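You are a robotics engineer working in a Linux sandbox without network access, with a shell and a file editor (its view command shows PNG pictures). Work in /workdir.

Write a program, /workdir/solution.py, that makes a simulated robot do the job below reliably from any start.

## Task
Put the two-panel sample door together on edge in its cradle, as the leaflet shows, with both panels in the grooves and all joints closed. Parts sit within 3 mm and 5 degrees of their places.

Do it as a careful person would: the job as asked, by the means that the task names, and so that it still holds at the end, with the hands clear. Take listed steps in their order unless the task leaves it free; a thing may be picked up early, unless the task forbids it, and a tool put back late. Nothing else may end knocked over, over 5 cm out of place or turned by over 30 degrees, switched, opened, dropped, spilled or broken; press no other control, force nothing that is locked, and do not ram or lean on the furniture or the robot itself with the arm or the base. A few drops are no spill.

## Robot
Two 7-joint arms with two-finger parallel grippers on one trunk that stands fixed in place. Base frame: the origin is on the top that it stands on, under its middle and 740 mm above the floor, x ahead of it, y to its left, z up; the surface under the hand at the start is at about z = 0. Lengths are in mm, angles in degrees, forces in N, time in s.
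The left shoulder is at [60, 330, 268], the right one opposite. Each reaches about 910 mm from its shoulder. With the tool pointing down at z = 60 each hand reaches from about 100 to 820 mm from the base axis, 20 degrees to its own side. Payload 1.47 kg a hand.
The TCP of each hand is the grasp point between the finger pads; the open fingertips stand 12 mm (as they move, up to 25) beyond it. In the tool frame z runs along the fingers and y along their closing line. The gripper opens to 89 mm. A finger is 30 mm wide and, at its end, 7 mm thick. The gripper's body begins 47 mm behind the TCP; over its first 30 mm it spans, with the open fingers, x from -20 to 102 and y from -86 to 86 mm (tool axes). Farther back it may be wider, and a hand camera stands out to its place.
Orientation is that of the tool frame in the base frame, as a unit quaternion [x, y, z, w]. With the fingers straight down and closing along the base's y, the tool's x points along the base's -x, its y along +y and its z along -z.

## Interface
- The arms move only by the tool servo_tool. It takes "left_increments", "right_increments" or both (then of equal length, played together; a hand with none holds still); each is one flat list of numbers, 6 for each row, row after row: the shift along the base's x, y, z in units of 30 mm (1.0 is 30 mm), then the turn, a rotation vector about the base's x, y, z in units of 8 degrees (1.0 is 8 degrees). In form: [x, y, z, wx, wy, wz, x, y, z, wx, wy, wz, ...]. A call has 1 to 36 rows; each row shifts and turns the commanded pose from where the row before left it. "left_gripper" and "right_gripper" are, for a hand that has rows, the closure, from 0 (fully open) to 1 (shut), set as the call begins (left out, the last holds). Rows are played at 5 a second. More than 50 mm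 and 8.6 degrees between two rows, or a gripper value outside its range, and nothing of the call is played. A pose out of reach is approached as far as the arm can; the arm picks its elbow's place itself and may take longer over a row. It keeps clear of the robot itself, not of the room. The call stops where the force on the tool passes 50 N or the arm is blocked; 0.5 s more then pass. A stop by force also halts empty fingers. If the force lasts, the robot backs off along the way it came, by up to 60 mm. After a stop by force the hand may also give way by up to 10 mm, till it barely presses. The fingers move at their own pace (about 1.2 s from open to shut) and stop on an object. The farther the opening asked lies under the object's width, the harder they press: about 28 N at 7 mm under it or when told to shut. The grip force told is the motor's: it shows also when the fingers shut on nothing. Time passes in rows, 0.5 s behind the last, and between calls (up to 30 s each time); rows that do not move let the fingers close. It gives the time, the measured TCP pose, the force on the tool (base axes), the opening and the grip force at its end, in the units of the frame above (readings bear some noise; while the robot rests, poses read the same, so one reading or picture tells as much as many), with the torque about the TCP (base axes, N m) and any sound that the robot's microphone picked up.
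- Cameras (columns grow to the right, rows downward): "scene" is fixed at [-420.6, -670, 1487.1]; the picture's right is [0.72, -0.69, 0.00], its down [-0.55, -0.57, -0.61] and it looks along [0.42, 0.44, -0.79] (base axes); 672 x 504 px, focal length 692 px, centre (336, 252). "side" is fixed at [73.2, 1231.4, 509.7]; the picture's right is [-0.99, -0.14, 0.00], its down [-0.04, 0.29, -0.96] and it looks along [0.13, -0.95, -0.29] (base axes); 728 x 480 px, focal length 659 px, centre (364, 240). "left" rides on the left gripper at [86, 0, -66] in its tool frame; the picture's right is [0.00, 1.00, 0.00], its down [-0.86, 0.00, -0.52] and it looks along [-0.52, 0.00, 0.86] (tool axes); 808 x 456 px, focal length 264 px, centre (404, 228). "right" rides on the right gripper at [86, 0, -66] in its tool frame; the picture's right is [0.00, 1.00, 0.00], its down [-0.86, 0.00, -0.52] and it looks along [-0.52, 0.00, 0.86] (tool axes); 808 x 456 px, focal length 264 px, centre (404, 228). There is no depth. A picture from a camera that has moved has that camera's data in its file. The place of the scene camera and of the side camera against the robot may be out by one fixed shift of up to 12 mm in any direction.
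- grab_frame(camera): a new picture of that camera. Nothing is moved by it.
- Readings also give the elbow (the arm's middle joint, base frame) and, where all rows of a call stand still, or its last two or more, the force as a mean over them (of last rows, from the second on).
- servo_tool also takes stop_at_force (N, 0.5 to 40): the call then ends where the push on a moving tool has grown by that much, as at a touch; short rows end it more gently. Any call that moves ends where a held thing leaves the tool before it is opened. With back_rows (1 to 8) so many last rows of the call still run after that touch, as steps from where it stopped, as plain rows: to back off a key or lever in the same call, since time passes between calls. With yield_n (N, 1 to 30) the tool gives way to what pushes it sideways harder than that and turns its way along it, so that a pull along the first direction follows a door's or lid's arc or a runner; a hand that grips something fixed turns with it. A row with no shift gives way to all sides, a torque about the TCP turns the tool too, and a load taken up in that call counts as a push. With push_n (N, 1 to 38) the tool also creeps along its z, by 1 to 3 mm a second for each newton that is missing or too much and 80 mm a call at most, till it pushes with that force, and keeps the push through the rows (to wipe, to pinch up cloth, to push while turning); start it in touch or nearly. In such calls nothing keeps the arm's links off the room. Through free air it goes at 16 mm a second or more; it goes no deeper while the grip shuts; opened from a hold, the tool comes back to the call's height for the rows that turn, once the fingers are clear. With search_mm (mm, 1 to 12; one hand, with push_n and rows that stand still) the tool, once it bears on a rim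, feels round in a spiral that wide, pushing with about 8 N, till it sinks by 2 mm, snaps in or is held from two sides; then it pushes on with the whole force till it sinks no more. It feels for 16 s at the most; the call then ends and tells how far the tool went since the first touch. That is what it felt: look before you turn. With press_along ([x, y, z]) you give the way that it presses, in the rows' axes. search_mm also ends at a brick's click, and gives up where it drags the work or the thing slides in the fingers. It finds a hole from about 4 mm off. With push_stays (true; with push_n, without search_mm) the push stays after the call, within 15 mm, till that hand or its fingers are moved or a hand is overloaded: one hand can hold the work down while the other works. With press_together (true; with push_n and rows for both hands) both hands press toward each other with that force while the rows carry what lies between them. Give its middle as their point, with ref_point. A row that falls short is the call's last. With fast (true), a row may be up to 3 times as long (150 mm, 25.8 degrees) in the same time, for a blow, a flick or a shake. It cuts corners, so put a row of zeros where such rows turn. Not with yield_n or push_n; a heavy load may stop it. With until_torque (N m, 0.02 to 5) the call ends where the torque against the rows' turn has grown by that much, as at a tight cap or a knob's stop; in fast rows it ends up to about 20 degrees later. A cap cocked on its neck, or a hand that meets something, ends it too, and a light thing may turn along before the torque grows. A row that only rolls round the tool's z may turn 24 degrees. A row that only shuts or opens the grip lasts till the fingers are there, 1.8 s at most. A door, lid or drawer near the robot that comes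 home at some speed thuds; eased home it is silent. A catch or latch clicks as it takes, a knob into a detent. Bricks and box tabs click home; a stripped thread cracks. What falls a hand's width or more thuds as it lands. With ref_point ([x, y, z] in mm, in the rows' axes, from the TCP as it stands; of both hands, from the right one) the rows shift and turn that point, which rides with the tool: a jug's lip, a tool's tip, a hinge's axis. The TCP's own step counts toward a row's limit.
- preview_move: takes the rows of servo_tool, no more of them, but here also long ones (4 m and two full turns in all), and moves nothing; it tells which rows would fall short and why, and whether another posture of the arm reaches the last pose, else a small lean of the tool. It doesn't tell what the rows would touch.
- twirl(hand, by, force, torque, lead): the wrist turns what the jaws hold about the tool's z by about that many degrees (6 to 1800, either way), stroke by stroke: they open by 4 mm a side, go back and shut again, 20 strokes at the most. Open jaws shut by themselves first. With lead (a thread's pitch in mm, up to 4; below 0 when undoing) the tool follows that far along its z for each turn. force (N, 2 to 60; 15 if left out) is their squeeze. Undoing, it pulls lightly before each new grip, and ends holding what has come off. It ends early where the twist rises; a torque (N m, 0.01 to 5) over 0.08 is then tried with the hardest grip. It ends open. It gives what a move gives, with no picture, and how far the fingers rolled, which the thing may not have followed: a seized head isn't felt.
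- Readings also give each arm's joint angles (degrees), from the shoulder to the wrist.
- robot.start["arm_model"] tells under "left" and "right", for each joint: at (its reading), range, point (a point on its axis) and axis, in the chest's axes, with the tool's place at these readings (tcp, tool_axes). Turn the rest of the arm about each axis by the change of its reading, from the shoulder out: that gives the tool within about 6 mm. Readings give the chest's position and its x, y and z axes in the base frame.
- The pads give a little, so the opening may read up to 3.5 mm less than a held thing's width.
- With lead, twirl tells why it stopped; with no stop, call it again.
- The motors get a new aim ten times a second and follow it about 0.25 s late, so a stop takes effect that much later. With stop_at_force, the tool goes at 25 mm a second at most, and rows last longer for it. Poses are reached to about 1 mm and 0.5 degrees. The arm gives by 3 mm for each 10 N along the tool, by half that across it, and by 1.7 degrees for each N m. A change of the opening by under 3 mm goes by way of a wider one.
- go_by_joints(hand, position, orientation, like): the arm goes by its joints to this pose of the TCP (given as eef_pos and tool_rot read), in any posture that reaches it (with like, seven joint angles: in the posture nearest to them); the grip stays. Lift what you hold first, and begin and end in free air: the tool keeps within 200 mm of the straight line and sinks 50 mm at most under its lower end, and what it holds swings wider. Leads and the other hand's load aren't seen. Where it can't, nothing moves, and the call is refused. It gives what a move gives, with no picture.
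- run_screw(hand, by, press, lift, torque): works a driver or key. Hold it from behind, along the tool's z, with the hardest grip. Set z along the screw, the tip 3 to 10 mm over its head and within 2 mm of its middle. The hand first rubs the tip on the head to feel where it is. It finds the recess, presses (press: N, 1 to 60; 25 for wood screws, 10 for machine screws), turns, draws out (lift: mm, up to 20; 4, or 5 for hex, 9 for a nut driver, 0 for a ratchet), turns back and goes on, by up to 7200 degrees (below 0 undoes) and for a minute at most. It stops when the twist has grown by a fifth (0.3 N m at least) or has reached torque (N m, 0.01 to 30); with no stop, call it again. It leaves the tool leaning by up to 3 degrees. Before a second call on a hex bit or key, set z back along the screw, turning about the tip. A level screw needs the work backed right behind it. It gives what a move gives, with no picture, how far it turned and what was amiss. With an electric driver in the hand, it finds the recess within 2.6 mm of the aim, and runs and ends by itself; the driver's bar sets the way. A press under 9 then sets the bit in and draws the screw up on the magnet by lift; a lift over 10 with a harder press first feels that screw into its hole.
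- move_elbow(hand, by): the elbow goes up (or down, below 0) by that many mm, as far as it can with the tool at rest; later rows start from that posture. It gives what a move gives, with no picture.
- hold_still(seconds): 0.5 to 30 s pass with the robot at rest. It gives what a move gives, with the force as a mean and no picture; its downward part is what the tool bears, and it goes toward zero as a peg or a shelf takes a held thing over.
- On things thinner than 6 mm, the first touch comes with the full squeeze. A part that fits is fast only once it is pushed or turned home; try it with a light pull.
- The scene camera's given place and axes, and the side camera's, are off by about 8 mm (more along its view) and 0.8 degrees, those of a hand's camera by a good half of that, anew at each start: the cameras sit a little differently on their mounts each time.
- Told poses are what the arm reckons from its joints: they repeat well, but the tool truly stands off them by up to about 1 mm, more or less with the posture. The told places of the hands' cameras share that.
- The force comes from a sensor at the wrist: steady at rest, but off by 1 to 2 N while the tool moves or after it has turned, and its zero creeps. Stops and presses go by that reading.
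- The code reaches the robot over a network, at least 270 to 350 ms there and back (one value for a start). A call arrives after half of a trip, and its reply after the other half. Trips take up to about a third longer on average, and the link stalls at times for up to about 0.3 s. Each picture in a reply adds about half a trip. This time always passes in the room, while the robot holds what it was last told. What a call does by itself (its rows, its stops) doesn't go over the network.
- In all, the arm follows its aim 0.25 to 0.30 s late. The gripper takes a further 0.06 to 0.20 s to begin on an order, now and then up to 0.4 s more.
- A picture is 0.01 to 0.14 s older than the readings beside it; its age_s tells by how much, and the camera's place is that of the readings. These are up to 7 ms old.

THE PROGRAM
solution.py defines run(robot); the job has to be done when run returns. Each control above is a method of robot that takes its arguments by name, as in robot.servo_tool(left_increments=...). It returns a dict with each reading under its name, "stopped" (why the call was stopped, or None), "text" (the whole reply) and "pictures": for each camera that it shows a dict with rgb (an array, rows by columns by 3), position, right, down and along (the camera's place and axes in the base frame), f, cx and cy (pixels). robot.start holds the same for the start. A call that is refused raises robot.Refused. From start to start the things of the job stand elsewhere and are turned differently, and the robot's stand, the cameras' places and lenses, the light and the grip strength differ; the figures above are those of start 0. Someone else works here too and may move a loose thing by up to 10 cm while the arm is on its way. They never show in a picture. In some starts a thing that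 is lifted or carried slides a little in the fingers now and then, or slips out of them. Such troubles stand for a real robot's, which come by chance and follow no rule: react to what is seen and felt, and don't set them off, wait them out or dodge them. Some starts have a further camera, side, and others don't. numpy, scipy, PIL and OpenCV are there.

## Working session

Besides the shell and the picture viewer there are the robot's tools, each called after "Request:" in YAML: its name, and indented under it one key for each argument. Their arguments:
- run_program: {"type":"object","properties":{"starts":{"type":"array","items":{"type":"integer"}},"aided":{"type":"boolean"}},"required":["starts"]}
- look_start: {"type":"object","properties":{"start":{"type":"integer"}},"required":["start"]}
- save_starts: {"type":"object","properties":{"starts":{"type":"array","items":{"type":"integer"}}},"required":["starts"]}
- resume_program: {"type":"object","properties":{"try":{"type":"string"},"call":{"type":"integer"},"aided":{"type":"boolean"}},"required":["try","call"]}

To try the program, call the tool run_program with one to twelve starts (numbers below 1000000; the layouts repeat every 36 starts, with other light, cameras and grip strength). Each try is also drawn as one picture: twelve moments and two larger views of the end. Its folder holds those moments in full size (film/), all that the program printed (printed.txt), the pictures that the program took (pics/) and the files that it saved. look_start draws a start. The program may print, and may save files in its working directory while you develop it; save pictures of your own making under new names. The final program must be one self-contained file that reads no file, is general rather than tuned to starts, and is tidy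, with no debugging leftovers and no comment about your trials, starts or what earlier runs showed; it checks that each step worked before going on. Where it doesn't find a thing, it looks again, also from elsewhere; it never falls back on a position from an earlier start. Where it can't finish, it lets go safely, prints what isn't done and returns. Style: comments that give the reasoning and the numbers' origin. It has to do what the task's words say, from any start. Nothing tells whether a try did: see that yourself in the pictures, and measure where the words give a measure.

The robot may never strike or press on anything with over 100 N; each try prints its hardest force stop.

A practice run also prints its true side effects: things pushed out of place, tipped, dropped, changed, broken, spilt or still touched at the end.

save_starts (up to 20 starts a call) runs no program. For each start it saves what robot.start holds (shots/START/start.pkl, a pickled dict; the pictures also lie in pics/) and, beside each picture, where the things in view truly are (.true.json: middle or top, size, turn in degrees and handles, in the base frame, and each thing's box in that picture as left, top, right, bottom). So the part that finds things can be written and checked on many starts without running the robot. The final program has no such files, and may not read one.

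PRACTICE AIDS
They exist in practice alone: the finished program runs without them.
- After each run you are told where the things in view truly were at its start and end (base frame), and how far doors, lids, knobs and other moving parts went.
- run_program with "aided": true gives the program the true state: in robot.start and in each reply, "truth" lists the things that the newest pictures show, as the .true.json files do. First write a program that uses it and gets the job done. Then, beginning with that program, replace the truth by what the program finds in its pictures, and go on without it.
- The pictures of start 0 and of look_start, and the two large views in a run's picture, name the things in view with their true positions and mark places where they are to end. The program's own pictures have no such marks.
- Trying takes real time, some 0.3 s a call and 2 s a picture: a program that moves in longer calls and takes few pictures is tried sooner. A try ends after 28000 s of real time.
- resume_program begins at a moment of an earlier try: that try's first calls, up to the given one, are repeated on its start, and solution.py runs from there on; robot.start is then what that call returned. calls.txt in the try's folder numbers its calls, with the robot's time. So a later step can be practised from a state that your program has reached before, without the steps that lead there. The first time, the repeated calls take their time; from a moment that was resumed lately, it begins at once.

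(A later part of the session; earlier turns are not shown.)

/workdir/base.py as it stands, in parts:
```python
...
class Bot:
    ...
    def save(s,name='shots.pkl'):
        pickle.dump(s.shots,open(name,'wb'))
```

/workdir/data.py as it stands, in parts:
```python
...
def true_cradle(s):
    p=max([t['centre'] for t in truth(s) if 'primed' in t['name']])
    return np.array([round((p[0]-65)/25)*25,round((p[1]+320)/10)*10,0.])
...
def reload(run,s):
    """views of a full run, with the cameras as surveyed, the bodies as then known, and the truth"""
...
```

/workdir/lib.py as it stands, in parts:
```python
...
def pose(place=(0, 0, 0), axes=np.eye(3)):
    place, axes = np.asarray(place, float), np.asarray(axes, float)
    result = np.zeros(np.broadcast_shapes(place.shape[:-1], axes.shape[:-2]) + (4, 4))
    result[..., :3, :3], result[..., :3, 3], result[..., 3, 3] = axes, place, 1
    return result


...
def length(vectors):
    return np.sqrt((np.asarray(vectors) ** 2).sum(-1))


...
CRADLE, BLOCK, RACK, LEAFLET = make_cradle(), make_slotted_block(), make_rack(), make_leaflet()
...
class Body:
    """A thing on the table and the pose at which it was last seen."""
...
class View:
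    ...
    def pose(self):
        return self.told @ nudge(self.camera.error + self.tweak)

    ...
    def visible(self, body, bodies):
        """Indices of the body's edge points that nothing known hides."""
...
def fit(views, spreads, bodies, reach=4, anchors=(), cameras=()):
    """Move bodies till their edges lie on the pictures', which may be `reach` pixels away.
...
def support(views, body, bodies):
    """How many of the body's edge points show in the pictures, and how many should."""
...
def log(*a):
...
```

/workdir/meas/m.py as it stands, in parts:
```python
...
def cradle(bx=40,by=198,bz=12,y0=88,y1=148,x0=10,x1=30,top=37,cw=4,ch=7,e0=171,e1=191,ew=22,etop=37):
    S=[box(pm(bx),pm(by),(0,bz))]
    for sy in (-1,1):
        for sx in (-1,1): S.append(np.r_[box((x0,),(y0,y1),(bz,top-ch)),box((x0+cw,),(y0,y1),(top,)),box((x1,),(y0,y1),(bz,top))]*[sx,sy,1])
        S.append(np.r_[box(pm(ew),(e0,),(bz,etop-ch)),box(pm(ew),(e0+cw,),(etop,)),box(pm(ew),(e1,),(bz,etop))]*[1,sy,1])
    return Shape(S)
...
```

```bash
cd /workdir && cat src/2_vision.py
```

```text
# ----------------------------------------------------------------------------------------------
# Vision. Straight edges are matched between pictures into lines in space, the known shapes are
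# tried along these lines, and the best tries are fitted to the edges to a fraction of a pixel.
# ----------------------------------------------------------------------------------------------

# Spreads (three shifts, three turns) that the fits allow. The first two are the robot's own
# figures for a camera's mount and for the tool's true place against the told one.
MOUNT_SPREAD = np.array([4, 4, 6, 0.5, 0.5, 0.5])
VIEW_SPREAD = np.array([0.6, 0.6, 0.6, 0.1, 0.1, 0.1])
LOOSE = np.array([30, 30, 30, 20, 20, 20.0])
SNUG = np.array([1, 1, 1, 0.3, 0.3, 0.3])
UPRIGHT = np.array([30, 30, 0.02, 0.01, 0.01, 20])
CLEAR_SHARE = 0.66      # of a shape's edges; a false pose doesn't show as many


def told_pose(picture):
    axes = Rotation.from_matrix(np.c_[picture["right"], picture["down"], picture["along"]])
    return pose(picture["position"], axes.as_matrix())


class Camera:
    """A hand's camera: its told place in the tool frame and the error of that place."""

    def __init__(self, picture, tool):
        self.mount = inverse(tool) @ told_pose(picture)
        self.error, self.table_warmth = np.zeros(6), 0

    def tool_pose(self, eye, target, roll):
        """The tool's pose for a look at the target, which then shows 8 degrees above the
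        picture's middle, away from the fingers."""
        along = unit(target - eye)
        right = unit(np.cross(along, EX + 0.01 * EY))
        axes = np.c_[right, np.cross(along, right), along] @ turn(EZ, roll) @ turn(EX, -8)
        return pose(eye, axes) @ inverse(self.mount)

    def takes_in(self, tool, points):
        """Which points lie well inside the picture, and above the fingertips in it."""
        x, y, z = carry(inverse(tool @ self.mount), points).T
        past_fingers = (y < 0.1 * z) | (np.abs(x) > 0.6 * z + y)
        return (np.abs(x) < 1.35 * z) & (y > -0.75 * z) & past_fingers


class View:
    """One picture with its camera's pose. robot_balls mark what the robot itself covers."""

    def __init__(self, camera, picture, robot_balls):
        self.camera, self.told, self.tweak = camera, told_pose(picture), np.zeros(6)
        self.focal, self.centre = picture["f"], np.array([picture["cx"], picture["cy"]]) - 0.5
        self.rgb = np.ascontiguousarray(picture["rgb"], np.uint8)
        self.size = np.array(self.rgb.shape[1::-1])
        self.robot_balls = robot_balls

    @property
    def pose(self):
        return self.told @ nudge(self.camera.error + self.tweak)

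    @property
    def eye(self):
        return self.pose[:3, 3]

    def rays(self, pixels):
        flat = (pixels - self.centre) / self.focal
        return unit(np.concatenate([flat, np.ones_like(flat[..., :1])], -1)) @ self.pose[:3, :3].T

    def project(self, points):
        """Pixels of points; those behind the camera land far outside the picture."""
        where = self.pose
        local = (points - where[:3, 3]) @ where[:3, :3]
        return self.centre + self.focal * local[..., :2] / np.maximum(local[..., 2:], 1e-3)

    def cells(self, pixels):
        """Array indices of pixels. Those outside fall on the rim, where nothing counts as seen."""
        whole = (pixels + 0.5).clip(0, self.size - 1).astype(int)
        return whole[..., 1], whole[..., 0]

    @cached_property
    def clear_to(self):
        """For each pixel, how far its ray goes before it meets the robot."""
        coarse = np.stack(np.meshgrid(*[np.arange(1.5, n, 4) for n in self.size]), -1)
        rays, clear = self.rays(coarse), np.full(coarse.shape[:2], FAR, np.uint16)
        for offset, radius in zip(self.robot_balls[:, :3] - self.eye, self.robot_balls[:, 3] + 2):
            if length(offset) > radius + 15:        # not the balls round this very camera
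                covered = rays @ offset > np.sqrt(offset @ offset - radius ** 2)
                clear[covered] = np.minimum(clear[covered], length(offset) - radius)
        clear = cv2.morphologyEx(clear, cv2.MORPH_OPEN, np.ones((3, 3)))
        clear = cv2.resize(clear, self.size.tolist(), interpolation=cv2.INTER_NEAREST)
        return np.pad(clear[3:-3, 3:-3], 3)

    def sight(self, points):
        """The cells in which points in space lie, and whether they are in view there."""
        cells = self.cells(self.project(points))
        return cells, length(points - self.eye) < self.clear_to[cells]

    @cached_property
    def warmth(self):
        """Red against blue, which tells the kit from the blue table in light and shade alike."""
        red, _, blue = cv2.split(cv2.blur(self.rgb, (3, 3)).astype(np.float32))
        return (red - blue) / (red + blue + 10)

    def tint(self, cells):
        """How much warmer than the table some cells are. Wood is by 0.17 to 0.38, primer and
        paper by 0.12 to 0.24. Overexposed, they burn out to white, which so passes for either."""
        return np.where(self.rgb[cells][..., 0] > 250, 0.2,
                        self.warmth[cells] - self.camera.table_warmth)

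    @cached_property
    def nearness(self):
        """For eight directions of an edge, how near each pixel is to such an edge (0 to 255)."""
        smooth = cv2.GaussianBlur(self.rgb, (0, 0), 0.7)
        rows, columns = np.nonzero(cv2.Canny(smooth, 40, 90, L2gradient=True))
        slope = (cv2.Sobel(smooth, cv2.CV_32F, 0, 1) - 1j * cv2.Sobel(smooth, cv2.CV_32F, 1, 0))
        double_angle = np.angle((slope[rows, columns] ** 2).sum(1), deg=True)
        maps = []
        for direction in range(0, 360, 45):
            alike = np.abs(wrap(double_angle - direction)) < 45
            canvas = np.ones(self.rgb.shape[:2], np.uint8)
            canvas[rows[alike], columns[alike]] = 0
            maps.append(255 * np.exp(-(cv2.distanceTransform(canvas, cv2.DIST_L2, 3) / 2.2) ** 2))
        return np.array(maps, np.uint8)

    @cached_property
    def strokes(self):
        """End pixels of the straight edges in brightness and in colour."""
        channels = self.rgb[..., 1], (self.warmth * 250 + 110).clip(0, 255).astype(np.uint8)
        found = [cv2.createLineSegmentDetector().detect(c.copy())[0] for c in channels]
        ends = np.concatenate([f for f in found if f is not None] + [np.zeros((0, 1, 4))])
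        ends = ends.reshape(-1, 2, 2)
        clear = self.clear_to[self.cells(ends.mean(1))] > self.eye[2] - 50
        return ends[clear & (length(ends[:, 1] - ends[:, 0]) > 18)]

    def edginess(self, points, tangents):
        """How well edges through points in space show here (0 to 1), and which are in view."""
        pixels = self.project(points)
        way = self.project(points + tangents) - pixels
        direction = np.round(np.arctan2(way[..., 1], way[..., 0]) * 8 / np.pi).astype(int) % 8
        cells = self.cells(pixels)
        in_view = length(points - self.eye) < self.clear_to[cells]
        return self.nearness[(direction, *cells)] / 255, in_view

    def unhidden(self, points, bodies):
        """Which of some points are in view and hidden by none of the bodies."""
        shows = self.sight(points)[1]
        for body in bodies:
            local = carry(inverse(body.pose), np.r_[self.eye[None], points[shows]])
            shows[shows] = ~body.shape.hides(local[0], local[1:])
        return shows

    def visible(self, body, bodies):
        """Indices of the body's edge points that nothing known hides."""
        lifted = body.shape.points + 0.2 * body.shape.outward
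        shows = self.unhidden(carry(body.pose, lifted), dict.fromkeys([body, *bodies]))
        if body.shape is PANEL:     # its facets are all of one grey: the outline counts most
            inner = PANEL.hides(eye := (inverse(body.pose) @ self.pose)[:3, 3], 2 * lifted - eye)
            shows &= ~inner | (np.arange(len(shows)) % 4 == 0)
        return np.flatnonzero(shows)

    def crossings(self, body, index, reach):
        """Look across the body's edges for the picture's, up to `reach` pixels to each side.

        Returns, for each point and each half pixel of that way, the exact offset and the slope
        of the edge there (0 for none), and the directions looked in.
        """
        points = carry(body.pose, body.shape.points[index])
        pixels = self.project(points)
        way = unit(self.project(points + body.shape.tangents[index] @ body.pose[:3, :3].T) - pixels)
        across, steps = way[:, ::-1] * (1, -1), np.arange(-reach - 1, reach + 1.1, 0.5)
        profile = 0
        for aside in (-1, 0, 1):
            spots = (pixels + aside * way)[:, None] + steps[:, None] * across[:, None]
            profile = profile + cv2.remap(self.rgb, spots.astype(np.float32), None,
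                                          cv2.INTER_CUBIC, borderMode=cv2.BORDER_REPLICATE) / 3
        # Slopes count against the brightness there, so that edges in the shade weigh as much.
        profile *= 200 / (profile.mean((1, 2), keepdims=True) + 20)
        slope = length(profile[:, 2:] - profile[:, :-2])
        before, here, after = slope[:, :-2], slope[:, 1:-1], slope[:, 2:]
        offsets = steps[2:-2] + (before - after) / np.minimum(before - 2 * here + after, -1e-6) / 4
        peaks = (here > before) & (here >= after)
        return offsets * peaks, here * peaks, across

    def offsets(self, body, index, reach):
        """Offsets to the likeliest edges, their weights and the directions looked in."""
        offsets, slopes, across = self.crossings(body, index, reach)
        best = np.arange(len(index)), (slopes * np.exp(-2 * (offsets / reach) ** 2)).argmax(1)
        weights = ((slopes[best] - 10) / 25).clip(0, 1)     # grain stays under 10
        return offsets[best], weights, across

    def rates(self, body, index, across):
        """By how many pixels edge points move across for a nudge of the body, and of the view."""
        relative, points = inverse(self.pose) @ body.pose, body.shape.points[index]
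        local = carry(relative, points)
        scale = self.focal / local[:, 2:]
        rate = scale * np.c_[across, -(across * local[:, :2]).sum(1) / local[:, 2]]
        own = rate @ relative[:3, :3]
        by_view = -np.c_[rate, np.radians(np.cross(local, rate))]
        return {body: np.c_[own, np.radians(np.cross(points, own))],
                self: by_view, self.camera: by_view}


def calibrate(views):
    """First estimate of the cameras' mounts: rays to the same spot in two pictures must meet."""
    sift, rays = cv2.SIFT_create(1500, contrastThreshold=0.02), []
    spots = [(view, *sift.detectAndCompute(cv2.cvtColor(view.rgb, cv2.COLOR_RGB2GRAY),
                                           np.uint8(view.clear_to == FAR))) for view in views]
    for (a, keys_a, looks_a), (b, keys_b, looks_b) in itertools.combinations(spots, 2):
        if min(len(keys_a), len(keys_b)) > 1 and 60 < length(a.eye - b.eye) < 550:
            pairs = np.array([(keys_a[best.queryIdx].pt, keys_b[best.trainIdx].pt) for best, second
                              in cv2.BFMatcher().knnMatch(looks_a, looks_b, 2)
                              if best.distance < 0.8 * second.distance]).reshape(-1, 2, 2)
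            rays.append((a, b, pairs - 0.25))       # SIFT's pixels are a quarter off
    cameras = list(dict.fromkeys(view.camera for view in views))

    def misses(errors):
        for camera, error in zip(cameras, errors.reshape(-1, 6)):
            camera.error = error * MOUNT_SPREAD
        pixels = [errors / 3]
        for a, b, pairs in rays:
            base, ray_b = unit(b.eye - a.eye), b.rays(pairs[:, 1])
            normal_a, normal_b = np.cross(base, a.rays(pairs[:, 0])), np.cross(base, ray_b)
            pixels.append(a.focal * (normal_a * ray_b).sum(1)
                          / np.hypot(length(normal_a), length(normal_b)))
        return np.concatenate(pixels)

    errors = np.zeros(6 * len(cameras))
    for tolerance in (3, 0.5):
        errors = least_squares(misses, errors, loss="cauchy", f_scale=tolerance, max_nfev=15).x
    log("calibrated", (np.abs(misses(errors)) < 0.5).sum(), len(misses(errors)), *[c.error for c in cameras])  # DEV
    misses(errors)
    for camera in cameras:
        # The table is the bluest thing in view, whatever the camera's colour cast.
        camera.table_warmth = np.median([np.percentile(view.warmth, 15)
                                         for view in views if view.camera is camera])
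    for view in views:
        del view.clear_to       # it was drawn for the uncorrected camera


def leap(mover, sights, spread, reach):
    """The nudge of a body or view that brings most points onto edges, of all within reach.

    Thin shadows and the lips of grooves lie a pixel or two apart and would trap a plain fit.
    """
    tables, rates = [np.zeros((1, 4 * reach + 3))], [np.zeros((1, 6))]
    for view, body, index in sights:
        _, slopes, across = view.crossings(body, index, reach)
        merits = np.pad(np.sqrt(((slopes - 10) / 70).clip(0, 1)), ((0, 0), (1, 1)))
        tables.append(cv2.filter2D(merits, -1, np.array([[0.1, 0.6, 1, 0.6, 0.1]])))
        tables[-1][:, [0, -1]] = 0
        rates.append(view.rates(body, index, across)[mover])
    table, rates = np.concatenate(tables), np.concatenate(rates)
    # Line searches along the six axes and along random mixes that are scaled to show alike.
    normal = rates.T @ rates / len(rates) + np.diag(spread ** -2.0)
    ways = np.random.default_rng(0).multivariate_normal(np.zeros(6), inverse(normal), 24)
    ways = np.r_[np.eye(6), inverse(normal), ways]
    ways /= np.maximum(np.abs(rates @ ways.T).max(0), length(ways / spread))[:, None]
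    steps = (np.arange(-reach, reach + 0.1, 0.5)[:, None, None] * ways).reshape(-1, 6)
    best, moves = np.zeros(6), 2 * (steps @ rates.T + reach) + 1.5
    for _ in range(6):
        cells = (moves + 2 * rates @ best).clip(0, 4 * reach + 2).astype(int)
        merits = table[np.arange(len(table)), cells].sum(1) - length((best + steps) / spread) ** 2
        best = best + steps[merits.argmax()]
    return best


def fit(views, spreads, bodies, reach=4, anchors=(), cameras=()):
    """Move bodies till their edges lie on the pictures', which may be `reach` pixels away.

    spreads: the bodies to move, each with how far it may be off, in its own axes.
    bodies: all that may hide them. anchors: bodies that stay, and so pin down the views, which
    may then shift a little. cameras: those whose mounts are fitted too.
    Returns the spread that is left of each moved body.
    """
    def settle():
        for mover, slot in slots.items():
            if mover in origins:
                mover.pose = origins[mover] @ nudge(drift[slot])
            elif mover in cameras:
                mover.error = drift[slot]
            else:
                mover.tweak = drift[slot]

    loose_views = views if anchors or cameras else []
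    movers = {**dict.fromkeys(cameras, MOUNT_SPREAD), **dict.fromkeys(loose_views, VIEW_SPREAD),
              **spreads}
    slots = {mover: np.arange(6) + 6 * i for i, mover in enumerate(movers)}
    prior = np.concatenate(list(movers.values())) ** -2.0
    origins = {body: body.pose for body in spreads}
    drift = np.concatenate([camera.error for camera in cameras]
                           + [view.tweak for view in loose_views] + [np.zeros(6 * len(spreads))])
    sights = [(view, body, index) for view in views for body in [*spreads, *anchors]
              if len(index := view.visible(body, bodies)) > 2]
    for mover in [*loose_views, *spreads]:
        own = [(view, body, index) for view, body, index in sights
               if body is mover or (view is mover and body in (anchors or spreads))]
        drift[slots[mover]] += leap(mover, own, movers[mover], reach)
        settle()
    for near in (2, 1.5, 1.5, 1.5):     # Gauss-Newton steps
        normal, pull = np.diag(prior), -prior * drift
        for view, body, index in sights:
            offsets, weights, across = view.offsets(body, index, near)
            weights = weights / (1 + (3 * offsets / near) ** 2) ** 2
            rates = view.rates(body, index, across)
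            jacobian = np.hstack([rates[mover] for mover in rates if mover in slots])
            slot = np.concatenate([slots[mover] for mover in rates if mover in slots])
            normal[np.ix_(slot, slot)] += jacobian.T @ (jacobian * weights[:, None])
            pull[slot] += jacobian.T @ (weights * offsets)
        drift += np.linalg.solve(normal, pull)
        settle()
    left = np.sqrt(np.diag(inverse(normal)))
    return {body: left[slots[body]] for body in spreads}


def support(views, body, bodies):
    """How many of the body's edge points show in the pictures, and how many should."""
    shown = expected = 0
    for view in views:
        index = view.visible(body, bodies)
        if len(index):
            offsets, weights, _ = view.offsets(body, index, 1.5)
            shown += (np.minimum(4 * weights, 1) * np.exp(-(offsets / 0.9) ** 4)).sum()
            expected += len(index)
    return shown, expected


def lines_in_space(views):
    """End points of the straight edges on which three views or more agree, the best first."""
    found = []
    for view in views:
        ends, tries = view.rays(view.strokes), []
        normals = unit(np.cross(ends[:, 0], ends[:, 1]))
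        for other in views:
            if not 40 < length(other.eye - view.eye) < 600:
                continue
            # A stroke and its camera span a plane; two such planes cut in the edge itself.
            theirs = other.rays(other.strokes)
            planes = unit(np.cross(theirs[:, 0], theirs[:, 1]))
            depths = (planes @ (other.eye - view.eye)) / (ends @ planes.T + 1e-9)
            heights = view.eye[2] + depths * ends[..., 2:]
            i, j = np.nonzero(((heights > -3) & (heights < 350) & (depths > 60)).all(1)
                              & (np.abs(normals @ planes.T) < 0.985))
            lines = view.eye + depths[i, :, j][..., None] * ends[i]
            way = theirs[j, 1] - theirs[j, 0]
            shares = np.einsum("nek,nk->ne", unit(lines - other.eye) - theirs[j, :1], way)
            shares = np.sort(shares, 1) / (way * way).sum(1, keepdims=True)
            overlap = np.ptp(shares.clip(0, 1), axis=1) / np.maximum(1, np.ptp(shares, axis=1))
            keep = (overlap > 0.4) & (np.abs(length(lines[:, 1] - lines[:, 0]) - 235) < 200)
            tries.append((i[keep], lines[keep]))
        if not tries:
            continue
        stroke, lines = map(np.concatenate, zip(*tries))
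        points = np.linspace(lines[:, 0], lines[:, 1], 8, axis=1)
        tangents, merit = unit(lines[:, 1:] - lines[:, :1]), 0
        for other in views:
            shows, in_view = other.edginess(points, tangents)
            merit = merit + (shows * in_view).mean(1) ** 3 - 0.15 * in_view.mean(1)
        order = np.argsort(-merit)
        best = order[np.unique(stroke[order], return_index=True)[1]]
        found += [(merit[i], lines[i], view.eye) for i in best if merit[i] > 1.3]
    found.sort(key=lambda entry: -entry[0] * np.sqrt(length(entry[1][1] - entry[1][0])))
    rest, distinct = np.reshape([(*line, eye) for _, line, eye in found], (-1, 3, 3)), []
    while len(rest):
        # A better line accounts for every stroke that it runs along in that stroke's picture.
        (a, b, _), rest = rest[0], rest[1:]
        distinct.append((a, b))
        eyes = rest[:, 2:]
        ends, ray_a, ray_b = unit(rest[:, :2] - eyes), unit(a - eyes), unit(b - eyes)
        aside = np.abs((ends * unit(np.cross(ray_a, ray_b))).sum(-1)).max(1)
        along = length(ends - (ray_a + ray_b) / 2) / length(ray_b - ray_a)
        rest = rest[(aside * views[0].focal > 2) | (along.max(1) > 0.9)]
    return np.reshape(distinct, (-1, 2, 3))


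def coloured_like(views, shape, points):
    """For sets of points in space, the share of their sightings that has the shape's colour."""
    least, most = (0.08, 0.29) if shape in (PANEL, LEAFLET) else (0.13, 1)
    fitting = seen = 0
    for view in views:
        cells, in_view = view.sight(points)
        tint = view.tint(cells)
        fitting = fitting + (in_view & (tint > least) & (tint < most)).sum(-1)
        seen = seen + in_view.sum(-1)
    return fitting / np.maximum(seen, 2 * points.shape[-2])


def poses_along(shape, line):
    """Poses in which one of the shape's ridges runs along a line, in steps of about 7 mm."""
    def frame(ends):
        way = unit(ends[1] - ends[0])
        side = unit(np.cross(EZ + 1e-6 * EX, way))
        return pose(ends[0], np.c_[way, side, np.cross(way, side)])

    rolls = np.arange(0, 360, 3 if shape is PANEL else 9)
    if shape in FIXTURES:
        level = np.c_[line[:, :2], [line[:, 2].mean()] * 2]
        line, rolls = level, rolls[:int(length(level - line).max() < 3)]
    found = [np.zeros((0, 4, 4))]
    for ridge in shape.ridges:
        whole, seen = length(ridge[1] - ridge[0]), length(line[1] - line[0])
        if 0.3 * whole < seen < whole + 10:
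            slides = np.linspace(3, seen - whole - 3, int((whole - seen + 10) / 7) + 2)
            steps = pose(slides[:, None, None] * EX, turn(EX, rolls)).reshape(-1, 4, 4)
            found.append(frame(line) @ steps @ inverse(frame(ridge)))
    found = np.concatenate(found)
    if shape in FIXTURES:
        found = found[(np.abs(found[:, 2, 3]) < 7) & (found[:, 2, 2] > 0.99)]
        found[:, 2, 3] = 0
    return found


def likeness(views, shape, poses):
    """Quick scores of a stack of poses: the share of the sketch that lies on edges."""
    points, tangents, shows = shape.sketch
    points, tangents = carry(poses, points), tangents @ np.swapaxes(poses[:, :3, :3], 1, 2)
    shown = expected = 0
    for view in views:
        cell = (4 * unit(view.eye - points) @ poses[:, :3, :3] + 4.5).astype(int) @ (81, 9, 1)
        edginess, in_view = view.edginess(points, tangents)
        in_view &= shows[cell, np.arange(points.shape[1])]
        shown, expected = shown + (edginess * in_view).sum(1), expected + in_view.sum(1)
    return shown / (expected + 20)


def sunk(body, bodies, depth):
    """Whether a body would reach that deep into the table or into another body."""
    def enters(a, b):
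        local = carry(inverse(b.pose) @ a.pose, a.shape.probes)
        if b.shape in RAILS:        # grooves and mortises may well hold something
            local = local[np.abs(local[:, 1]) < HALF_WIDE - GROOVE_DEPTH - depth]
        elif b.shape is STILE:
            local = local[local[:, 2] < -depth]
        boxes = [(carry(inverse(frame), local), low, high) for frame, low, high in b.shape.boxes]
        return any(((points > low + depth) & (points < high - depth)).all(1).sum() > 1
                   for points, low, high in boxes)

    return body.points()[:, 2].min() < -depth - 1 or any(
        enters(body, other) or enters(other, body)
        or (other.shape is body.shape is PANEL and length(body.place - other.place) < 25)
        for other in bodies if other is not body)


def afloat(body, bodies):
    """Whether a body would hang in the air, higher up than an unseen part could bear it."""
    points = body.points()
    borne = points[:, 2] < 50
    for other in bodies:
        borne |= other.shape.holds(carry(inverse(other.pose), points), 6)
    round_middle = (points[borne] - body.place) @ (turn(EZ, np.arange(0, 360, 20)) @ EX).T
    return round_middle.max(0, initial=-FAR).min() < -35


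def best_along(views, line, shape, bodies):
    """Quick scores and poses of the best few tries of a shape along a line."""
    middle = line.mean(0)
    views = [view for view in views if view.sight(middle)[1]]
    views = sorted(views, key=lambda view: length(view.eye - middle))[:7]
    core = grid(*np.linspace(shape.low, shape.high, 5)[[1, 3]].T)
    if shape is LEAFLET:
        core = (shape.corners + shape.corners.mean(0)) / 2
    poses = poses_along(shape, line)
    poses = poses[(poses[:, 2, :3] @ shape.corners.T).min(1) + poses[:, 2, 3] > -6]
    poses = poses[coloured_like(views, shape, carry(poses, core)) > 0.65]
    for body in bodies:
        if length(body.points() - middle).min() < 200:
            poses = poses[~body.shape.holds(carry(inverse(body.pose) @ poses, core)).any(1)]
    if not len(poses):
        return []
    scores = likeness(views, shape, poses)
    return [(scores[i], poses[i]) for i in np.argsort(-scores)[:4]]


def best_fit(views, shape, poses, bodies, spread, overlap=2.5):
    """Fit a shape from each of some poses; the body that explains most edges, if any does.

    A true pose shows 0.6 to 0.9 of its edges; the rack shows less while the panels in it
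    aren't known, and so does the leaflet before a bright wall. A very good fit may overlap other
    bodies by more, since what falls against a thing also shifts it.
    """
    least = 0.3 if shape in (RACK, LEAFLET) else 0.5
    best, most = None, 15
    for where in poses:
        body = Body(shape, where)
        for reach in (5, 2):
            fit(views, {body: spread}, bodies, reach)
        shown, expected = support(views, body, bodies)
        body.share = shown / (expected + 1)
        if shown - least * expected > most and not sunk(
                body, bodies, 7 if body.share > CLEAR_SHARE else overlap):
            best, most = body, shown - least * expected
    return best


def distinct(shape, poses, count, by):
    """The first few of some poses that put the shape at least so far from one another."""
    kept = []
    for where in poses:
        corners = carry(where @ np.array(shape.twins), grid(*zip(shape.low, shape.high)))
        if all(length(corners - other).max(1).min() > by for _, other in kept):
            kept.append((where, corners[0]))
            if len(kept) == count:
                break
    return [where for where, _ in kept]


def find(views, lines, shape, bodies, most=1):
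    """Up to `most` bodies of a shape that aren't among the known ones, the surest first."""
    points = np.linspace(lines[:, 0], lines[:, 1], 5, axis=1)
    fresh, tries, found = coloured_like(views, shape, points) > 0.15, {}, []
    while len(found) < most:
        known = bodies + found
        for body in known:
            margin = 12 if body.shape is LEAFLET else 2
            fresh &= body.shape.holds(carry(inverse(body.pose), points), margin).mean(1) < 0.7
        for i in np.flatnonzero(fresh):
            if i not in tries and sum(bool(tries[j]) for j in tries if fresh[j]) < 40:
                tries[i] = best_along(views, lines[i], shape, known)
        ranked = sorted(itertools.chain(*tries.values()), key=lambda entry: -entry[0])
        poses = (where for _, where in ranked if not sunk(Body(shape, where), found, 4)
                 and (shape in FIXTURES or not afloat(Body(shape, where), known)))
        body = best_fit(views, shape, distinct(shape, poses, 10, 6), known,
                        UPRIGHT if shape in FIXTURES else LOOSE)
        if body is None:
            break
        found.append(body)
    return found


def find_near(views, shape, guess, bodies, spread, pivot=(0, 0, 0)):
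    """The body at about a guessed pose, or None. spread: how far it may be off, in its own
    axes, where it turns about the pivot."""
    random, pivot, pool = np.random.default_rng(0), pose(pivot), guess[None]
    for scale in (1, 0.4, 0.15):
        steps = pivot @ nudge(random.normal(size=(400, 6)) * spread * scale) @ inverse(pivot)
        pool = np.r_[pool, pool[np.arange(400) % len(pool)] @ steps]
        pool = pool[np.argsort(-likeness(views, shape, pool))]
        pool = np.array(distinct(shape, pool, 8, 2))
    return best_fit(views, shape, [guess, *pool[:3]], bodies, 3 * np.array(spread, float), 7)


def groove_signs(views, part, bodies):
    """Evidence for (above 0) or against a groove in each narrow side of a rail or stile.

    Across a plain side the brightness runs evenly, to 0.1 of itself; a groove breaks it by 0.4
    to 1.4.
    """
    signs, frame = np.zeros(2), part.pose @ pose(axes=turn(EX, 90 * (part.shape is STILE)))
    for view, (i, side) in itertools.product(views, enumerate(both(HALF_WIDE + 0.3))):
        points = carry(frame, grid(np.linspace(-6, 6, 9), [side], np.linspace(-55, 55, 23)))
        lanes = view.unhidden(points, bodies).reshape(9, -1).all(0)
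        pixels = view.project(points).reshape(9, -1, 2)
        (u, v), (du, dv) = unit(pixels[4, 12] - pixels[4, 10]), pixels[-1, 11] - pixels[0, 11]
        breadth = abs(u * dv - v * du)      # under 4 pixels, blur mixes the side with the rest
        if lanes.sum() > 7 and breadth > 4:
            profile = np.median(cv2.remap(view.rgb[..., 0], pixels[:, lanes].astype(np.float32),
                                          None, cv2.INTER_LINEAR), 1)
            uneven = np.ptp(profile - np.linspace(*profile[[0, -1]], 9)) / (profile.mean() + 1)
            GROOVE_LOG.append((i, breadth, uneven, profile, lanes.mean()))  # DEV
            signs[i] += lanes.mean() * min(1, breadth / 4 - 1) * np.log(uneven.clip(0.1, 1) / 0.26)
    return signs
```

```bash
cd /workdir && cat data.py mont.py; python3 - <<'E'
from PIL import Image
import glob
fs=sorted(glob.glob('runs/045_start187/pics/*_left.png'))[1:3]+sorted(glob.glob('runs/045_start187/pics/*_right.png'))[1:3]
print(fs)
im=Image.new('RGB',(1616,912))
for i,f in enumerate(fs): im.paste(Image.open(f),((i%2)*808,(i//2)*456))
im.save('v/a187.png')
E
```

```text
import os; os.environ['OFFLINE']='1'; os.environ.setdefault('OMP_NUM_THREADS','1'); os.environ.setdefault('OPENBLAS_NUM_THREADS','1')
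import glob,json,pickle,time,sys
from PIL import Image
from lib import *
from mont import mont
cv2.setNumThreads(1)
def records(d):
    out=[]
    with open(d+'/record.pkl','rb') as f:
        while True:
            try: out.append(pickle.load(f))
            except EOFError: return out
def survey_dir(s): return sorted(glob.glob(f'/workdir/runs/00[6-9]_start{s}'))[0]
def load(d):
    R=records(d); st=R[0][1]
    cams={h:Camera(R[0][2][h],pose(st[h+'_eef_pos'],Rotation.from_quat(st[h+'_tool_rot']).as_matrix())) for h in ('left','right')}
    files=[f for f in sorted(glob.glob(d+'/pics/*.png'),key=lambda f:int(f.split('/')[-1].split('_')[0])) if ('left' in f or 'right' in f)]
    files=files[-sum(r[0]=='view' for r in R):]
    views=[]
    for r,f in zip([r for r in R if r[0]=='view'],files):
        p=dict(r[2]); p['rgb']=np.array(Image.open(f).convert('RGB'))
        v=View(cams[r[1]],p,r[3]); v.state=r[4]; v.file=f; v.hand=r[1]; views.append(v)
    return cams,views,R
def truth(s):
    th={}
    for f in sorted(glob.glob(f'/workdir/shots/{s%36}/pics/*.true.json')):
        for t in json.load(open(f))['things']: th[(t['name'],tuple(t['centre']))]=t
    return list(th.values())
def true_cradle(s):
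    p=max([t['centre'] for t in truth(s) if 'primed' in t['name']])
    return np.array([round((p[0]-65)/25)*25,round((p[1]+320)/10)*10,0.])
def draw(v,bodies,z=1,lines=(),mask=False):
    im=cv2.resize(v.rgb,None,fx=z,fy=z,interpolation=cv2.INTER_CUBIC)
    if mask: im[cv2.resize(np.uint8(v.clear_to==FAR),None,fx=z,fy=z)==0,1]=160
    for b in bodies:
        for u in v.project(b.points()[v.visible(b,bodies)]):
            cv2.circle(im,tuple(int(round(x)) for x in (u+.5)*z-.5),0 if z<2 else 1,(255,0,0),-1)
    for l in lines:
        u=((v.project(l)+.5)*z-.5).clip(-1e4,1e4).round().astype(int)
        cv2.line(im,tuple(u[0].tolist()),tuple(u[1].tolist()),(255,0,255),1)
    return im
import re
SH={v:k for k,v in NAMES.items()}
def reload(run,s):
    """views of a full run, with the cameras as surveyed, the bodies as then known, and the truth"""
    d=f'/workdir/runs/{run}_start{s}'; cams,views,R=load(d)
    line=[l for l in open(d+'/log.txt') if 'surveyed' in l][0]
    for h,m in zip(('left','right'),re.findall(r'array\(\[(.*?)\]\)',line)):
        cams[h].error=np.array(eval(m)); cams[h].table_warmth=np.median([np.percentile(v.warmth,15) for v in views[:12] if v.hand==h])
    T={r[1]:r[2] for r in R if r[0]=='truth'}
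    for i,(v,r) in enumerate(zip(views,[r for r in R if r[0]=='view'])):
        v.bodies=[Body(SH[n],p) for n,p in r[5]]; v.truth=T.get(i)
    return cams,views
def crop(v,bodies,at,half=50,z=4):
    im=draw(v,bodies,z); u=((v.project(np.array(at,float))+.5)*z).astype(int); h=half*z
    return np.pad(im,((h,h),(h,h),(0,0)))[u[1]:u[1]+2*h,u[0]:u[0]+2*h]
def bench_at(run,s,i):
    """a Job as it stood at picture i of a run"""
    cams,V=reload(run,s); R=records(f'/workdir/runs/{run}_start{s}')
    class Rb: Refused=Exception; start=dict(R[0][1],pictures=R[0][2])
    job=Job(Rb); b=job.bench
    for h in b.hands: h.camera=cams[h.name]
    b.bodies=V[i].bodies; b.cradle=b.bodies[0]; b.overview=V[:12]; b.measure_table(); b.fence_in(); b.state=V[i].state
    return job,V
import sys
from PIL import Image
def mont(files,out,cols=2,scale=1.0,rot=False):
    ims=[f if isinstance(f,Image.Image) else (Image.open(f) if isinstance(f,str) else Image.fromarray(f)) for f in files]
    ims=[i.convert('RGB') for i in ims]
    if rot: ims=[i.rotate(180) for i in ims]
    if scale!=1: ims=[i.resize((int(i.width*scale),int(i.height*scale)),Image.BICUBIC) for i in ims]
    w=max(i.width for i in ims); h=max(i.height for i in ims)
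    W=Image.new('RGB',(w*min(cols,len(ims)),h*((len(ims)+cols-1)//cols)))
    for k,i in enumerate(ims): W.paste(i,(w*(k%cols),h*(k//cols)))
    W.save(out)
if __name__=='__main__':
    mont(sys.argv[4:],sys.argv[1],int(sys.argv[2]),float(sys.argv[3]))
['runs/045_start187/pics/008_left.png', 'runs/045_start187/pics/012_left.png', 'runs/045_start187/pics/032_right.png', 'runs/045_start187/pics/036_right.png']
```

View /workdir/v/a187.png

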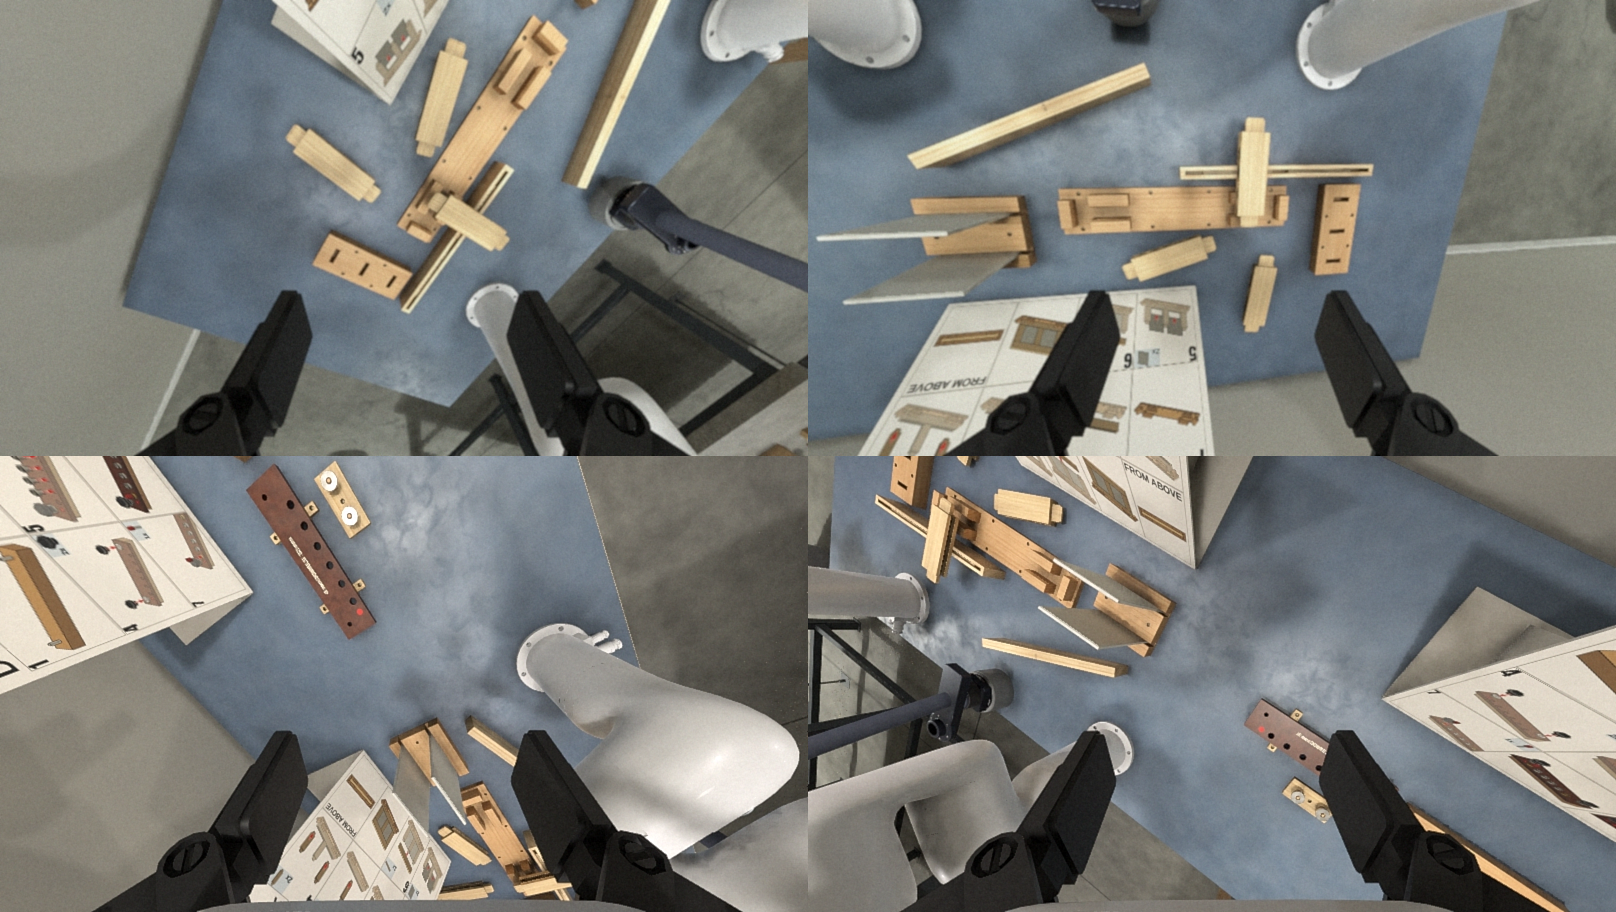

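```bash
cd /workdir && sed -n '175,232p' src/5_bench.py; python3 - <<'E'
import glob,re,numpy as np
np.set_printoptions(precision=1,suppress=True,linewidth=200)
rows=[]
for f in sorted(glob.glob('runs/0[34][0-9]_start*/log.txt')):
    if int(f[5:8])<36: continue
    L=open(f).read().splitlines()
    c=[l for l in L if '] calibrated' in l]; s=[l for l in L if '] surveyed' in l]
    if not c or not s: continue
    c=[np.array(x.split(),float) for x in re.findall(r'\[([-\d. ]+)\]',c[-1].split('calibrated')[1])]
    s=[np.array(eval(m)) for m in re.findall(r'array\(\[(.*?)\]\)',s[0])[:2]]
    d=sum('] doubt' in l for l in L)
    rows.append((max(np.linalg.norm((s[i]-c[i])[:3]) for i in (0,1)),d,f[5:-8],s[0]-c[0],s[1]-c[1]))
rows.sort(key=lambda r:-r[1])
for r in rows[:10]: print('%.1f'%r[0],*r[1:])
print(len(rows),np.percentile([r[0] for r in rows],[50,75,90,100]))
E
```

```text
    def find_parts(self, views, lines):
        """Add the missing parts that the views show."""
        for rack, slot in itertools.product(self.having(RACK), RACK_SLOTS):
            # A panel in a slot of the rack can only lean, and slide along the slot.
            if len(self.having(PANEL)) < 2:
                panel = find_near(views, PANEL, rack.pose @ slot, self.bodies,
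                                  (1.5, 6, 0.1, 0.05, 3, 0.5), pivot=(0, 0, -62))
                self.bodies += [panel] if panel and panel.share > 0.58 else []
        for shape, count in self.missing():
            self.bodies += find(views, lines, shape, self.bodies, count)
        # A rail that has merely been nudged has its grooves where they were.
        for rail, old, twin in itertools.product(self.having(RAIL), self.lost, RAIL.twins):
            if old.shape in RAILS and max(apart(rail.pose @ twin, old.pose)) < 15:
                rail.shape, rail.pose, rail.grooves = old.shape, rail.pose @ twin, old.grooves

    def has_gone(self, views, part):
        """Whether pictures that should show a part, to within a few mm, fail to do so."""
        trial = Body(part.shape, part.pose)
        others = [body for body in self.bodies if body is not part]
        views = [view for view in views if length(view.eye - part.place) < 600]
        fit(views, {trial: SNUG}, others, 6)
        shown, expected = support(views, trial, others)
        if expected > 50 and shown < 0.5 * expected: log("  doubt", NAMES[part.shape], part.place, len(views), round(shown), expected, difference(part.pose, trial.pose))  # DEV
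        return expected > 50 and (shown < 0.33 * expected or apart(part.pose, trial.pose)[0] > 4)

    def notice(self, view):
        """Note where a part on the table seems to have gone."""
        self.unsure += [part.place for part in self.parts()
                        if all(hand.held is not part for hand in self.hands)
                        and self.has_gone([view], part)]

    def forget(self, part):
        log("  FORGET", NAMES[part.shape], part.place)  # DEV
        self.bodies.remove(part)
        self.lost.append(part)
        self.unsure.append(part.place)

    def revise(self, views):
        """Bring the things that some pictures show up to date."""
        for leaflet in self.having(LEAFLET):        # it stands loose, and a falling part shifts it
            if support(views, leaflet, self.bodies)[1] > 300:       # about two whole outlines
                others = [body for body in self.bodies if body is not leaflet]
                seen = find_near(views, LEAFLET, leaflet.pose, others, UPRIGHT / 4)
                log("  leaflet", seen and difference(leaflet.pose, seen.pose))  # DEV
                leaflet.pose = (seen or leaflet).pose
        for part in self.parts():
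            if self.has_gone(views, part):
                self.forget(part)
        if self.missing():
            self.find_parts(views, self.lines(views))
        if len(self.having(PANEL)) < 2:
            # Against the leaflet's grey, a panel shows only from close by.
            for leaflet in self.having(LEAFLET):
                self.unsure += list(carry(leaflet.pose, grid([-20], both(110), [0])))

    def search(self):
        """Look round wherever something seems to have changed, and then, for as long as a part
2.2 88 037_start133 [-0.3 -0.6  1.7  0.   0.  -0.1] [-0.1 -0.1  2.2  0.   0.  -0. ]
2.0 41 045_start187 [-0.6  1.8 -0.5  0.1 -0.1 -0.3] [-0.1  0.7 -1.6 -0.   0.  -0. ]
1.5 14 044_start180 [ 1.   0.2 -0.7 -0.  -0.1  0. ] [ 1.   0.9 -0.5  0.1 -0.1  0. ]
1.1 13 042_start174 [ 0.  -0.1 -0.5  0.   0.   0. ] [-0.6  0.8  0.3  0.1  0.1  0.1]
1.0 10 040_start159 [ 0.2  0.1 -0.8 -0.  -0.  -0.1] [ 0.2  0.4 -0.9 -0.   0.  -0. ]
3.5 7 036_start117 [-0.1  2.  -2.9  0.1 -0.1  0.1] [ 0.5  1.6 -2.4  0.1 -0.1  0.1]
0.7 7 038_start110 [ 0.4  0.2  0.2  0.  -0.   0. ] [ 0.7  0.2 -0.  -0.  -0.   0. ]
2.1 7 038_start122 [ 1.1  0.6 -1.3  0.  -0.1  0.1] [-0.2  1.  -1.9  0.   0.  -0. ]
3.2 7 042_start171 [ 2.4 -1.4  1.6 -0.1 -0.2  0. ] [-0.3 -0.4  0.8 -0.1  0.1 -0. ]
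5.3 6 036_start126 [-0.2  3.3 -4.1  0.3  0.   0.1] [-0.9  0.6 -3.1 -0.1  0.1  0. ]
85 [1.6 2.2 3.2 7.4]
```

```bash
cd /workdir && cat > t38.py <<'E'
from data import *
np.set_printoptions(precision=2,suppress=True,linewidth=200)
for a in sys.argv[1:]:
    run,s=a.split(':')
    cams,V=reload(run,int(s))
    e0={h:c.error.copy() for h,c in cams.items()}
    cr=V[-1].bodies[0]; cradle=Body(CRADLE,cr.pose.copy())
    # per-view tweak against the cradle
    out={'left':[],'right':[]}
    for v in V[17:]:
        if length(v.eye-cradle.place)<520 and len(v.visible(v.bodies[0],v.bodies))>150:
            s0=support([v],v.bodies[0],v.bodies)
            fit([v],{},v.bodies,anchors=[v.bodies[0]])
            s1=support([v],v.bodies[0],v.bodies)
            out[v.hand].append(np.r_[v.tweak,s0[0]/s0[1],s1[0]/s1[1]]); v.tweak=np.zeros(6)
    print(a,'cradle',cradle.place,true_cradle(int(s)))
    for h in out:
        if out[h]: print('  ',h,len(out[h]),e0[h],'mean',np.mean(out[h],0),'sd',np.std(out[h],0)[:3])
E
python3 t38.py 045:187 045:188 045:189 045:191 045:197 037:133
```

```text
045:187 cradle [325.67  69.4   -0.02] [325.  70.   0.]
   left 63 [-1.17 -3.8  -1.56 -0.05 -0.52  0.24] mean [ 0.05  0.05 -0.06 -0.01  0.01  0.02  0.39  0.66] sd [0.58 0.49 0.31]
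   right 46 [-2.26  4.92  0.72  0.64  0.09  0.24] mean [ 0.04  0.   -0.05  0.01  0.    0.    0.74  0.92] sd [0.37 0.31 0.22]
045:188 cradle [275.06  20.05  -0.03] [275.  20.   0.]
   left 21 [-2.57 -0.79 -0.94 -0.02 -0.23 -0.03] mean [ 0.09 -0.04 -0.18  0.01  0.01 -0.02  0.69  0.86] sd [0.37 0.35 0.29]
   right 20 [ 3.29  2.42  5.52 -0.07  0.33 -0.09] mean [ 0.01 -0.04 -0.01  0.01 -0.01 -0.01  0.87  0.94] sd [0.19 0.14 0.16]
045:189 cradle [324.61  70.16  -0.01] [325.  70.   0.]
   left 27 [-0.5  -0.01  0.41 -0.07 -0.2   0.09] mean [-0.11 -0.11 -0.15  0.01 -0.01 -0.    0.75  0.88] sd [0.2  0.27 0.2 ]
   right 24 [-5.24  4.48  3.23  0.65  0.42  0.  ] mean [ 0.11 -0.06  0.   -0.02  0.    0.01  0.84  0.92] sd [0.14 0.19 0.18]
045:191 cradle [325.03 -29.33  -0.04] [325. -30.   0.]
   left 21 [  1.11  -1.39 -10.33  -0.1   -0.12  -0.02] mean [ 0.13 -0.26 -0.23  0.02  0.02 -0.    0.68  0.87] sd [0.59 0.3  0.23]
   right 20 [ 0.98 -4.32 -1.98  0.13  0.09  0.02] mean [-0.2   0.22  0.02 -0.04 -0.02 -0.01  0.7   0.89] sd [0.19 0.36 0.18]
045:197 cradle [275.64 -30.24  -0.01] [275. -30.   0.]
   left 31 [ 1.53  2.85 -0.87  0.12 -0.39  0.05] mean [-0.08  0.13 -0.23 -0.   -0.01  0.    0.49  0.82] sd [0.36 0.42 0.36]
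   right 19 [-2.55 -0.81  8.58 -0.3  -0.24  0.04] mean [ 0.17  0.04  0.47 -0.06  0.02  0.    0.56  0.94] sd [0.74 0.43 0.29]
037:133 cradle [325.04 469.89   0.03] [325. 470.   0.]
   left 78 [ 0.97 -4.77 -0.04  0.37 -0.17  0.18] mean [ 0.02 -0.04 -0.08  0.01  0.    0.01  0.86  0.92] sd [0.19 0.14 0.18]
   right 6 [ 1.91 -0.67  0.14  0.13  0.39  0.31] mean [-0.12 -0.12 -0.06  0.   -0.03  0.03  0.77  0.79] sd [0.02 0.13 0.2 ]
```

```bash
cd /workdir && cat > t39.py <<'E'
from data import *
import lib
np.set_printoptions(precision=2,suppress=True,linewidth=200)
for a in sys.argv[1:]:
    run,s=a.split(':')
    cams,V=reload(run,int(s))
    rng=np.random.default_rng(0)
    print(a)
    for h in cams:
        rows=[]
        for i,v in enumerate(V):
            cr=V[-1].bodies[0]; B=v.bodies or V[18].bodies
            if v.hand==h and length(v.eye-cr.place)<450 and len(v.visible(cr,B[1:]))>250:
                best=None
                lib.VIEW_SPREAD=np.array([3,3,4,.5,.5,.5])
                for k in range(4):
                    v.tweak=rng.normal(size=6)*[1.5,1.5,2,.2,.2,.2]*(k>0)
                    for r in (5,2): fit([v],{},B[1:],r,anchors=[cr])
                    s1=support([v],cr,B[1:])
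                    if best is None or s1[0]/s1[1]>best[0]: best=s1[0]/s1[1],v.tweak.copy()
                v.tweak=np.zeros(6); s0=support([v],cr,B[1:])
                rows.append(np.r_[i,best[1],s0[0]/s0[1],best[0]])
        rows=np.array(rows)
        if '-v' in os.environ.get('V',''): print(rows[:14])
        print('  ',h,len(rows),cams[h].error,'median',np.median(rows[:,1:],0),'sd',rows[:,1:7].std(0))
E
V=-v python3 t39.py 045:187; python3 t39.py 045:197 045:191 045:189
```

```text
045:187
[[15.   -0.24 -1.06  0.71  0.33  0.01  0.16  0.22  0.85]
 [16.    0.56 -0.73 -0.02 -0.17 -0.34 -0.09  0.45  0.82]
 [17.    0.29  0.92  0.4  -0.01 -0.34  0.01  0.26  0.86]
 [21.   -0.04 -0.57 -0.75  0.08 -0.05  0.16  0.68  0.85]
 [22.   -0.11  1.7  -0.15 -0.02 -0.09 -0.27  0.58  0.83]
 [24.    1.58  0.86 -0.08 -0.08 -0.41  0.14  0.44  0.82]
 [26.   -0.54 -1.05 -0.46  0.64  0.23 -0.25  0.32  0.84]
 [27.   -1.17  1.92 -0.67  0.25 -0.12  0.38  0.35  0.82]
 [30.   -0.64 -0.92 -0.69  0.65  0.22 -0.26  0.34  0.86]
 [31.    0.16  0.2  -0.43  0.26  0.46  0.37  0.28  0.88]
 [55.   -0.77  0.61  0.1   0.13 -0.19 -0.15  0.54  0.83]
 [57.    0.1   1.16 -0.16  0.31 -0.36 -0.12  0.5   0.73]
 [59.    0.05  1.12 -0.23  0.28 -0.33 -0.09  0.51  0.76]
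 [73.   -0.5  -0.76 -0.59  0.18  0.01  0.08  0.59  0.77]]
   left 26 [-1.17 -3.8  -1.56 -0.05 -0.52  0.24] median [-0.14  0.13 -0.43  0.13 -0.04  0.08  0.43  0.83] sd [1.05 0.98 0.52 0.21 0.31 0.2 ]
[[ 12.    -1.27   0.63   0.22   0.03  -0.02  -0.01   0.34   0.93]
 [ 13.    -0.17   0.49  -0.92   0.1    0.12   0.01   0.83   0.96]
 [ 14.     0.93   0.44   1.78  -0.08   0.01   0.04   0.49   0.96]
 [ 51.     0.6   -0.66  -0.69  -0.     0.07   0.02   0.45   0.94]
 [ 91.     1.12   1.14   0.56   0.09  -0.12  -0.1    0.85   0.9 ]
 [ 92.    -0.31   0.43   0.2   -0.04  -0.06  -0.03   0.77   0.95]
 [ 93.    -0.31   0.23  -0.35  -0.06   0.03   0.01   0.87   0.93]
 [ 94.    -0.04   0.5   -0.38   0.12   0.1   -0.     0.84   0.97]
 [103.     0.57   1.3   -0.24   0.02  -0.16   0.14   0.57   0.88]
 [105.     0.46   1.16  -0.28  -0.01  -0.16   0.11   0.56   0.89]
 [107.     0.37   1.19  -0.28  -0.01  -0.14   0.12   0.55   0.88]
 [109.     0.45   1.27  -0.25   0.01  -0.15   0.13   0.57   0.89]
 [141.     0.43   0.18  -0.68   0.15  -0.    -0.01   0.68   0.96]
 [142.    -0.08   0.39   0.06   0.1    0.11   0.1    0.78   0.96]]
   right 30 [-2.26  4.92  0.72  0.64  0.09  0.24] median [-0.02  0.25 -0.23  0.01  0.01  0.01  0.77  0.94] sd [0.69 0.69 0.6  0.08 0.09 0.06]
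045:197
   left 10 [ 1.53  2.85 -0.87  0.12 -0.39  0.05] median [ 0.23  0.5  -0.48  0.19 -0.08 -0.03  0.55  0.86] sd [0.49 1.07 1.06 0.19 0.06 0.08]
   right 8 [-2.55 -0.81  8.58 -0.3  -0.24  0.04] median [-0.01 -0.18  0.76 -0.16  0.05  0.06  0.58  0.97] sd [0.65 0.33 0.58 0.09 0.11 0.13]
045:191
   left 10 [  1.11  -1.39 -10.33  -0.1   -0.12  -0.02] median [-0.61  0.02 -0.42  0.09  0.    0.06  0.73  0.93] sd [0.59 0.59 0.44 0.09 0.07 0.08]
   right 13 [ 0.98 -4.32 -1.98  0.13  0.09  0.02] median [-0.79  0.28  0.19  0.09 -0.   -0.01  0.85  0.92] sd [0.71 0.66 0.13 0.13 0.11 0.03]
045:189
   left 10 [-0.5  -0.01  0.41 -0.07 -0.2   0.09] median [-0.01  0.1  -0.21  0.11 -0.04  0.03  0.83  0.92] sd [0.6  0.53 0.42 0.14 0.09 0.03]
   right 18 [-5.24  4.48  3.23  0.65  0.42  0.  ] median [ 0.04 -0.25  0.15 -0.04 -0.01  0.01  0.88  0.95] sd [0.6  0.44 0.34 0.06 0.12 0.04]
```

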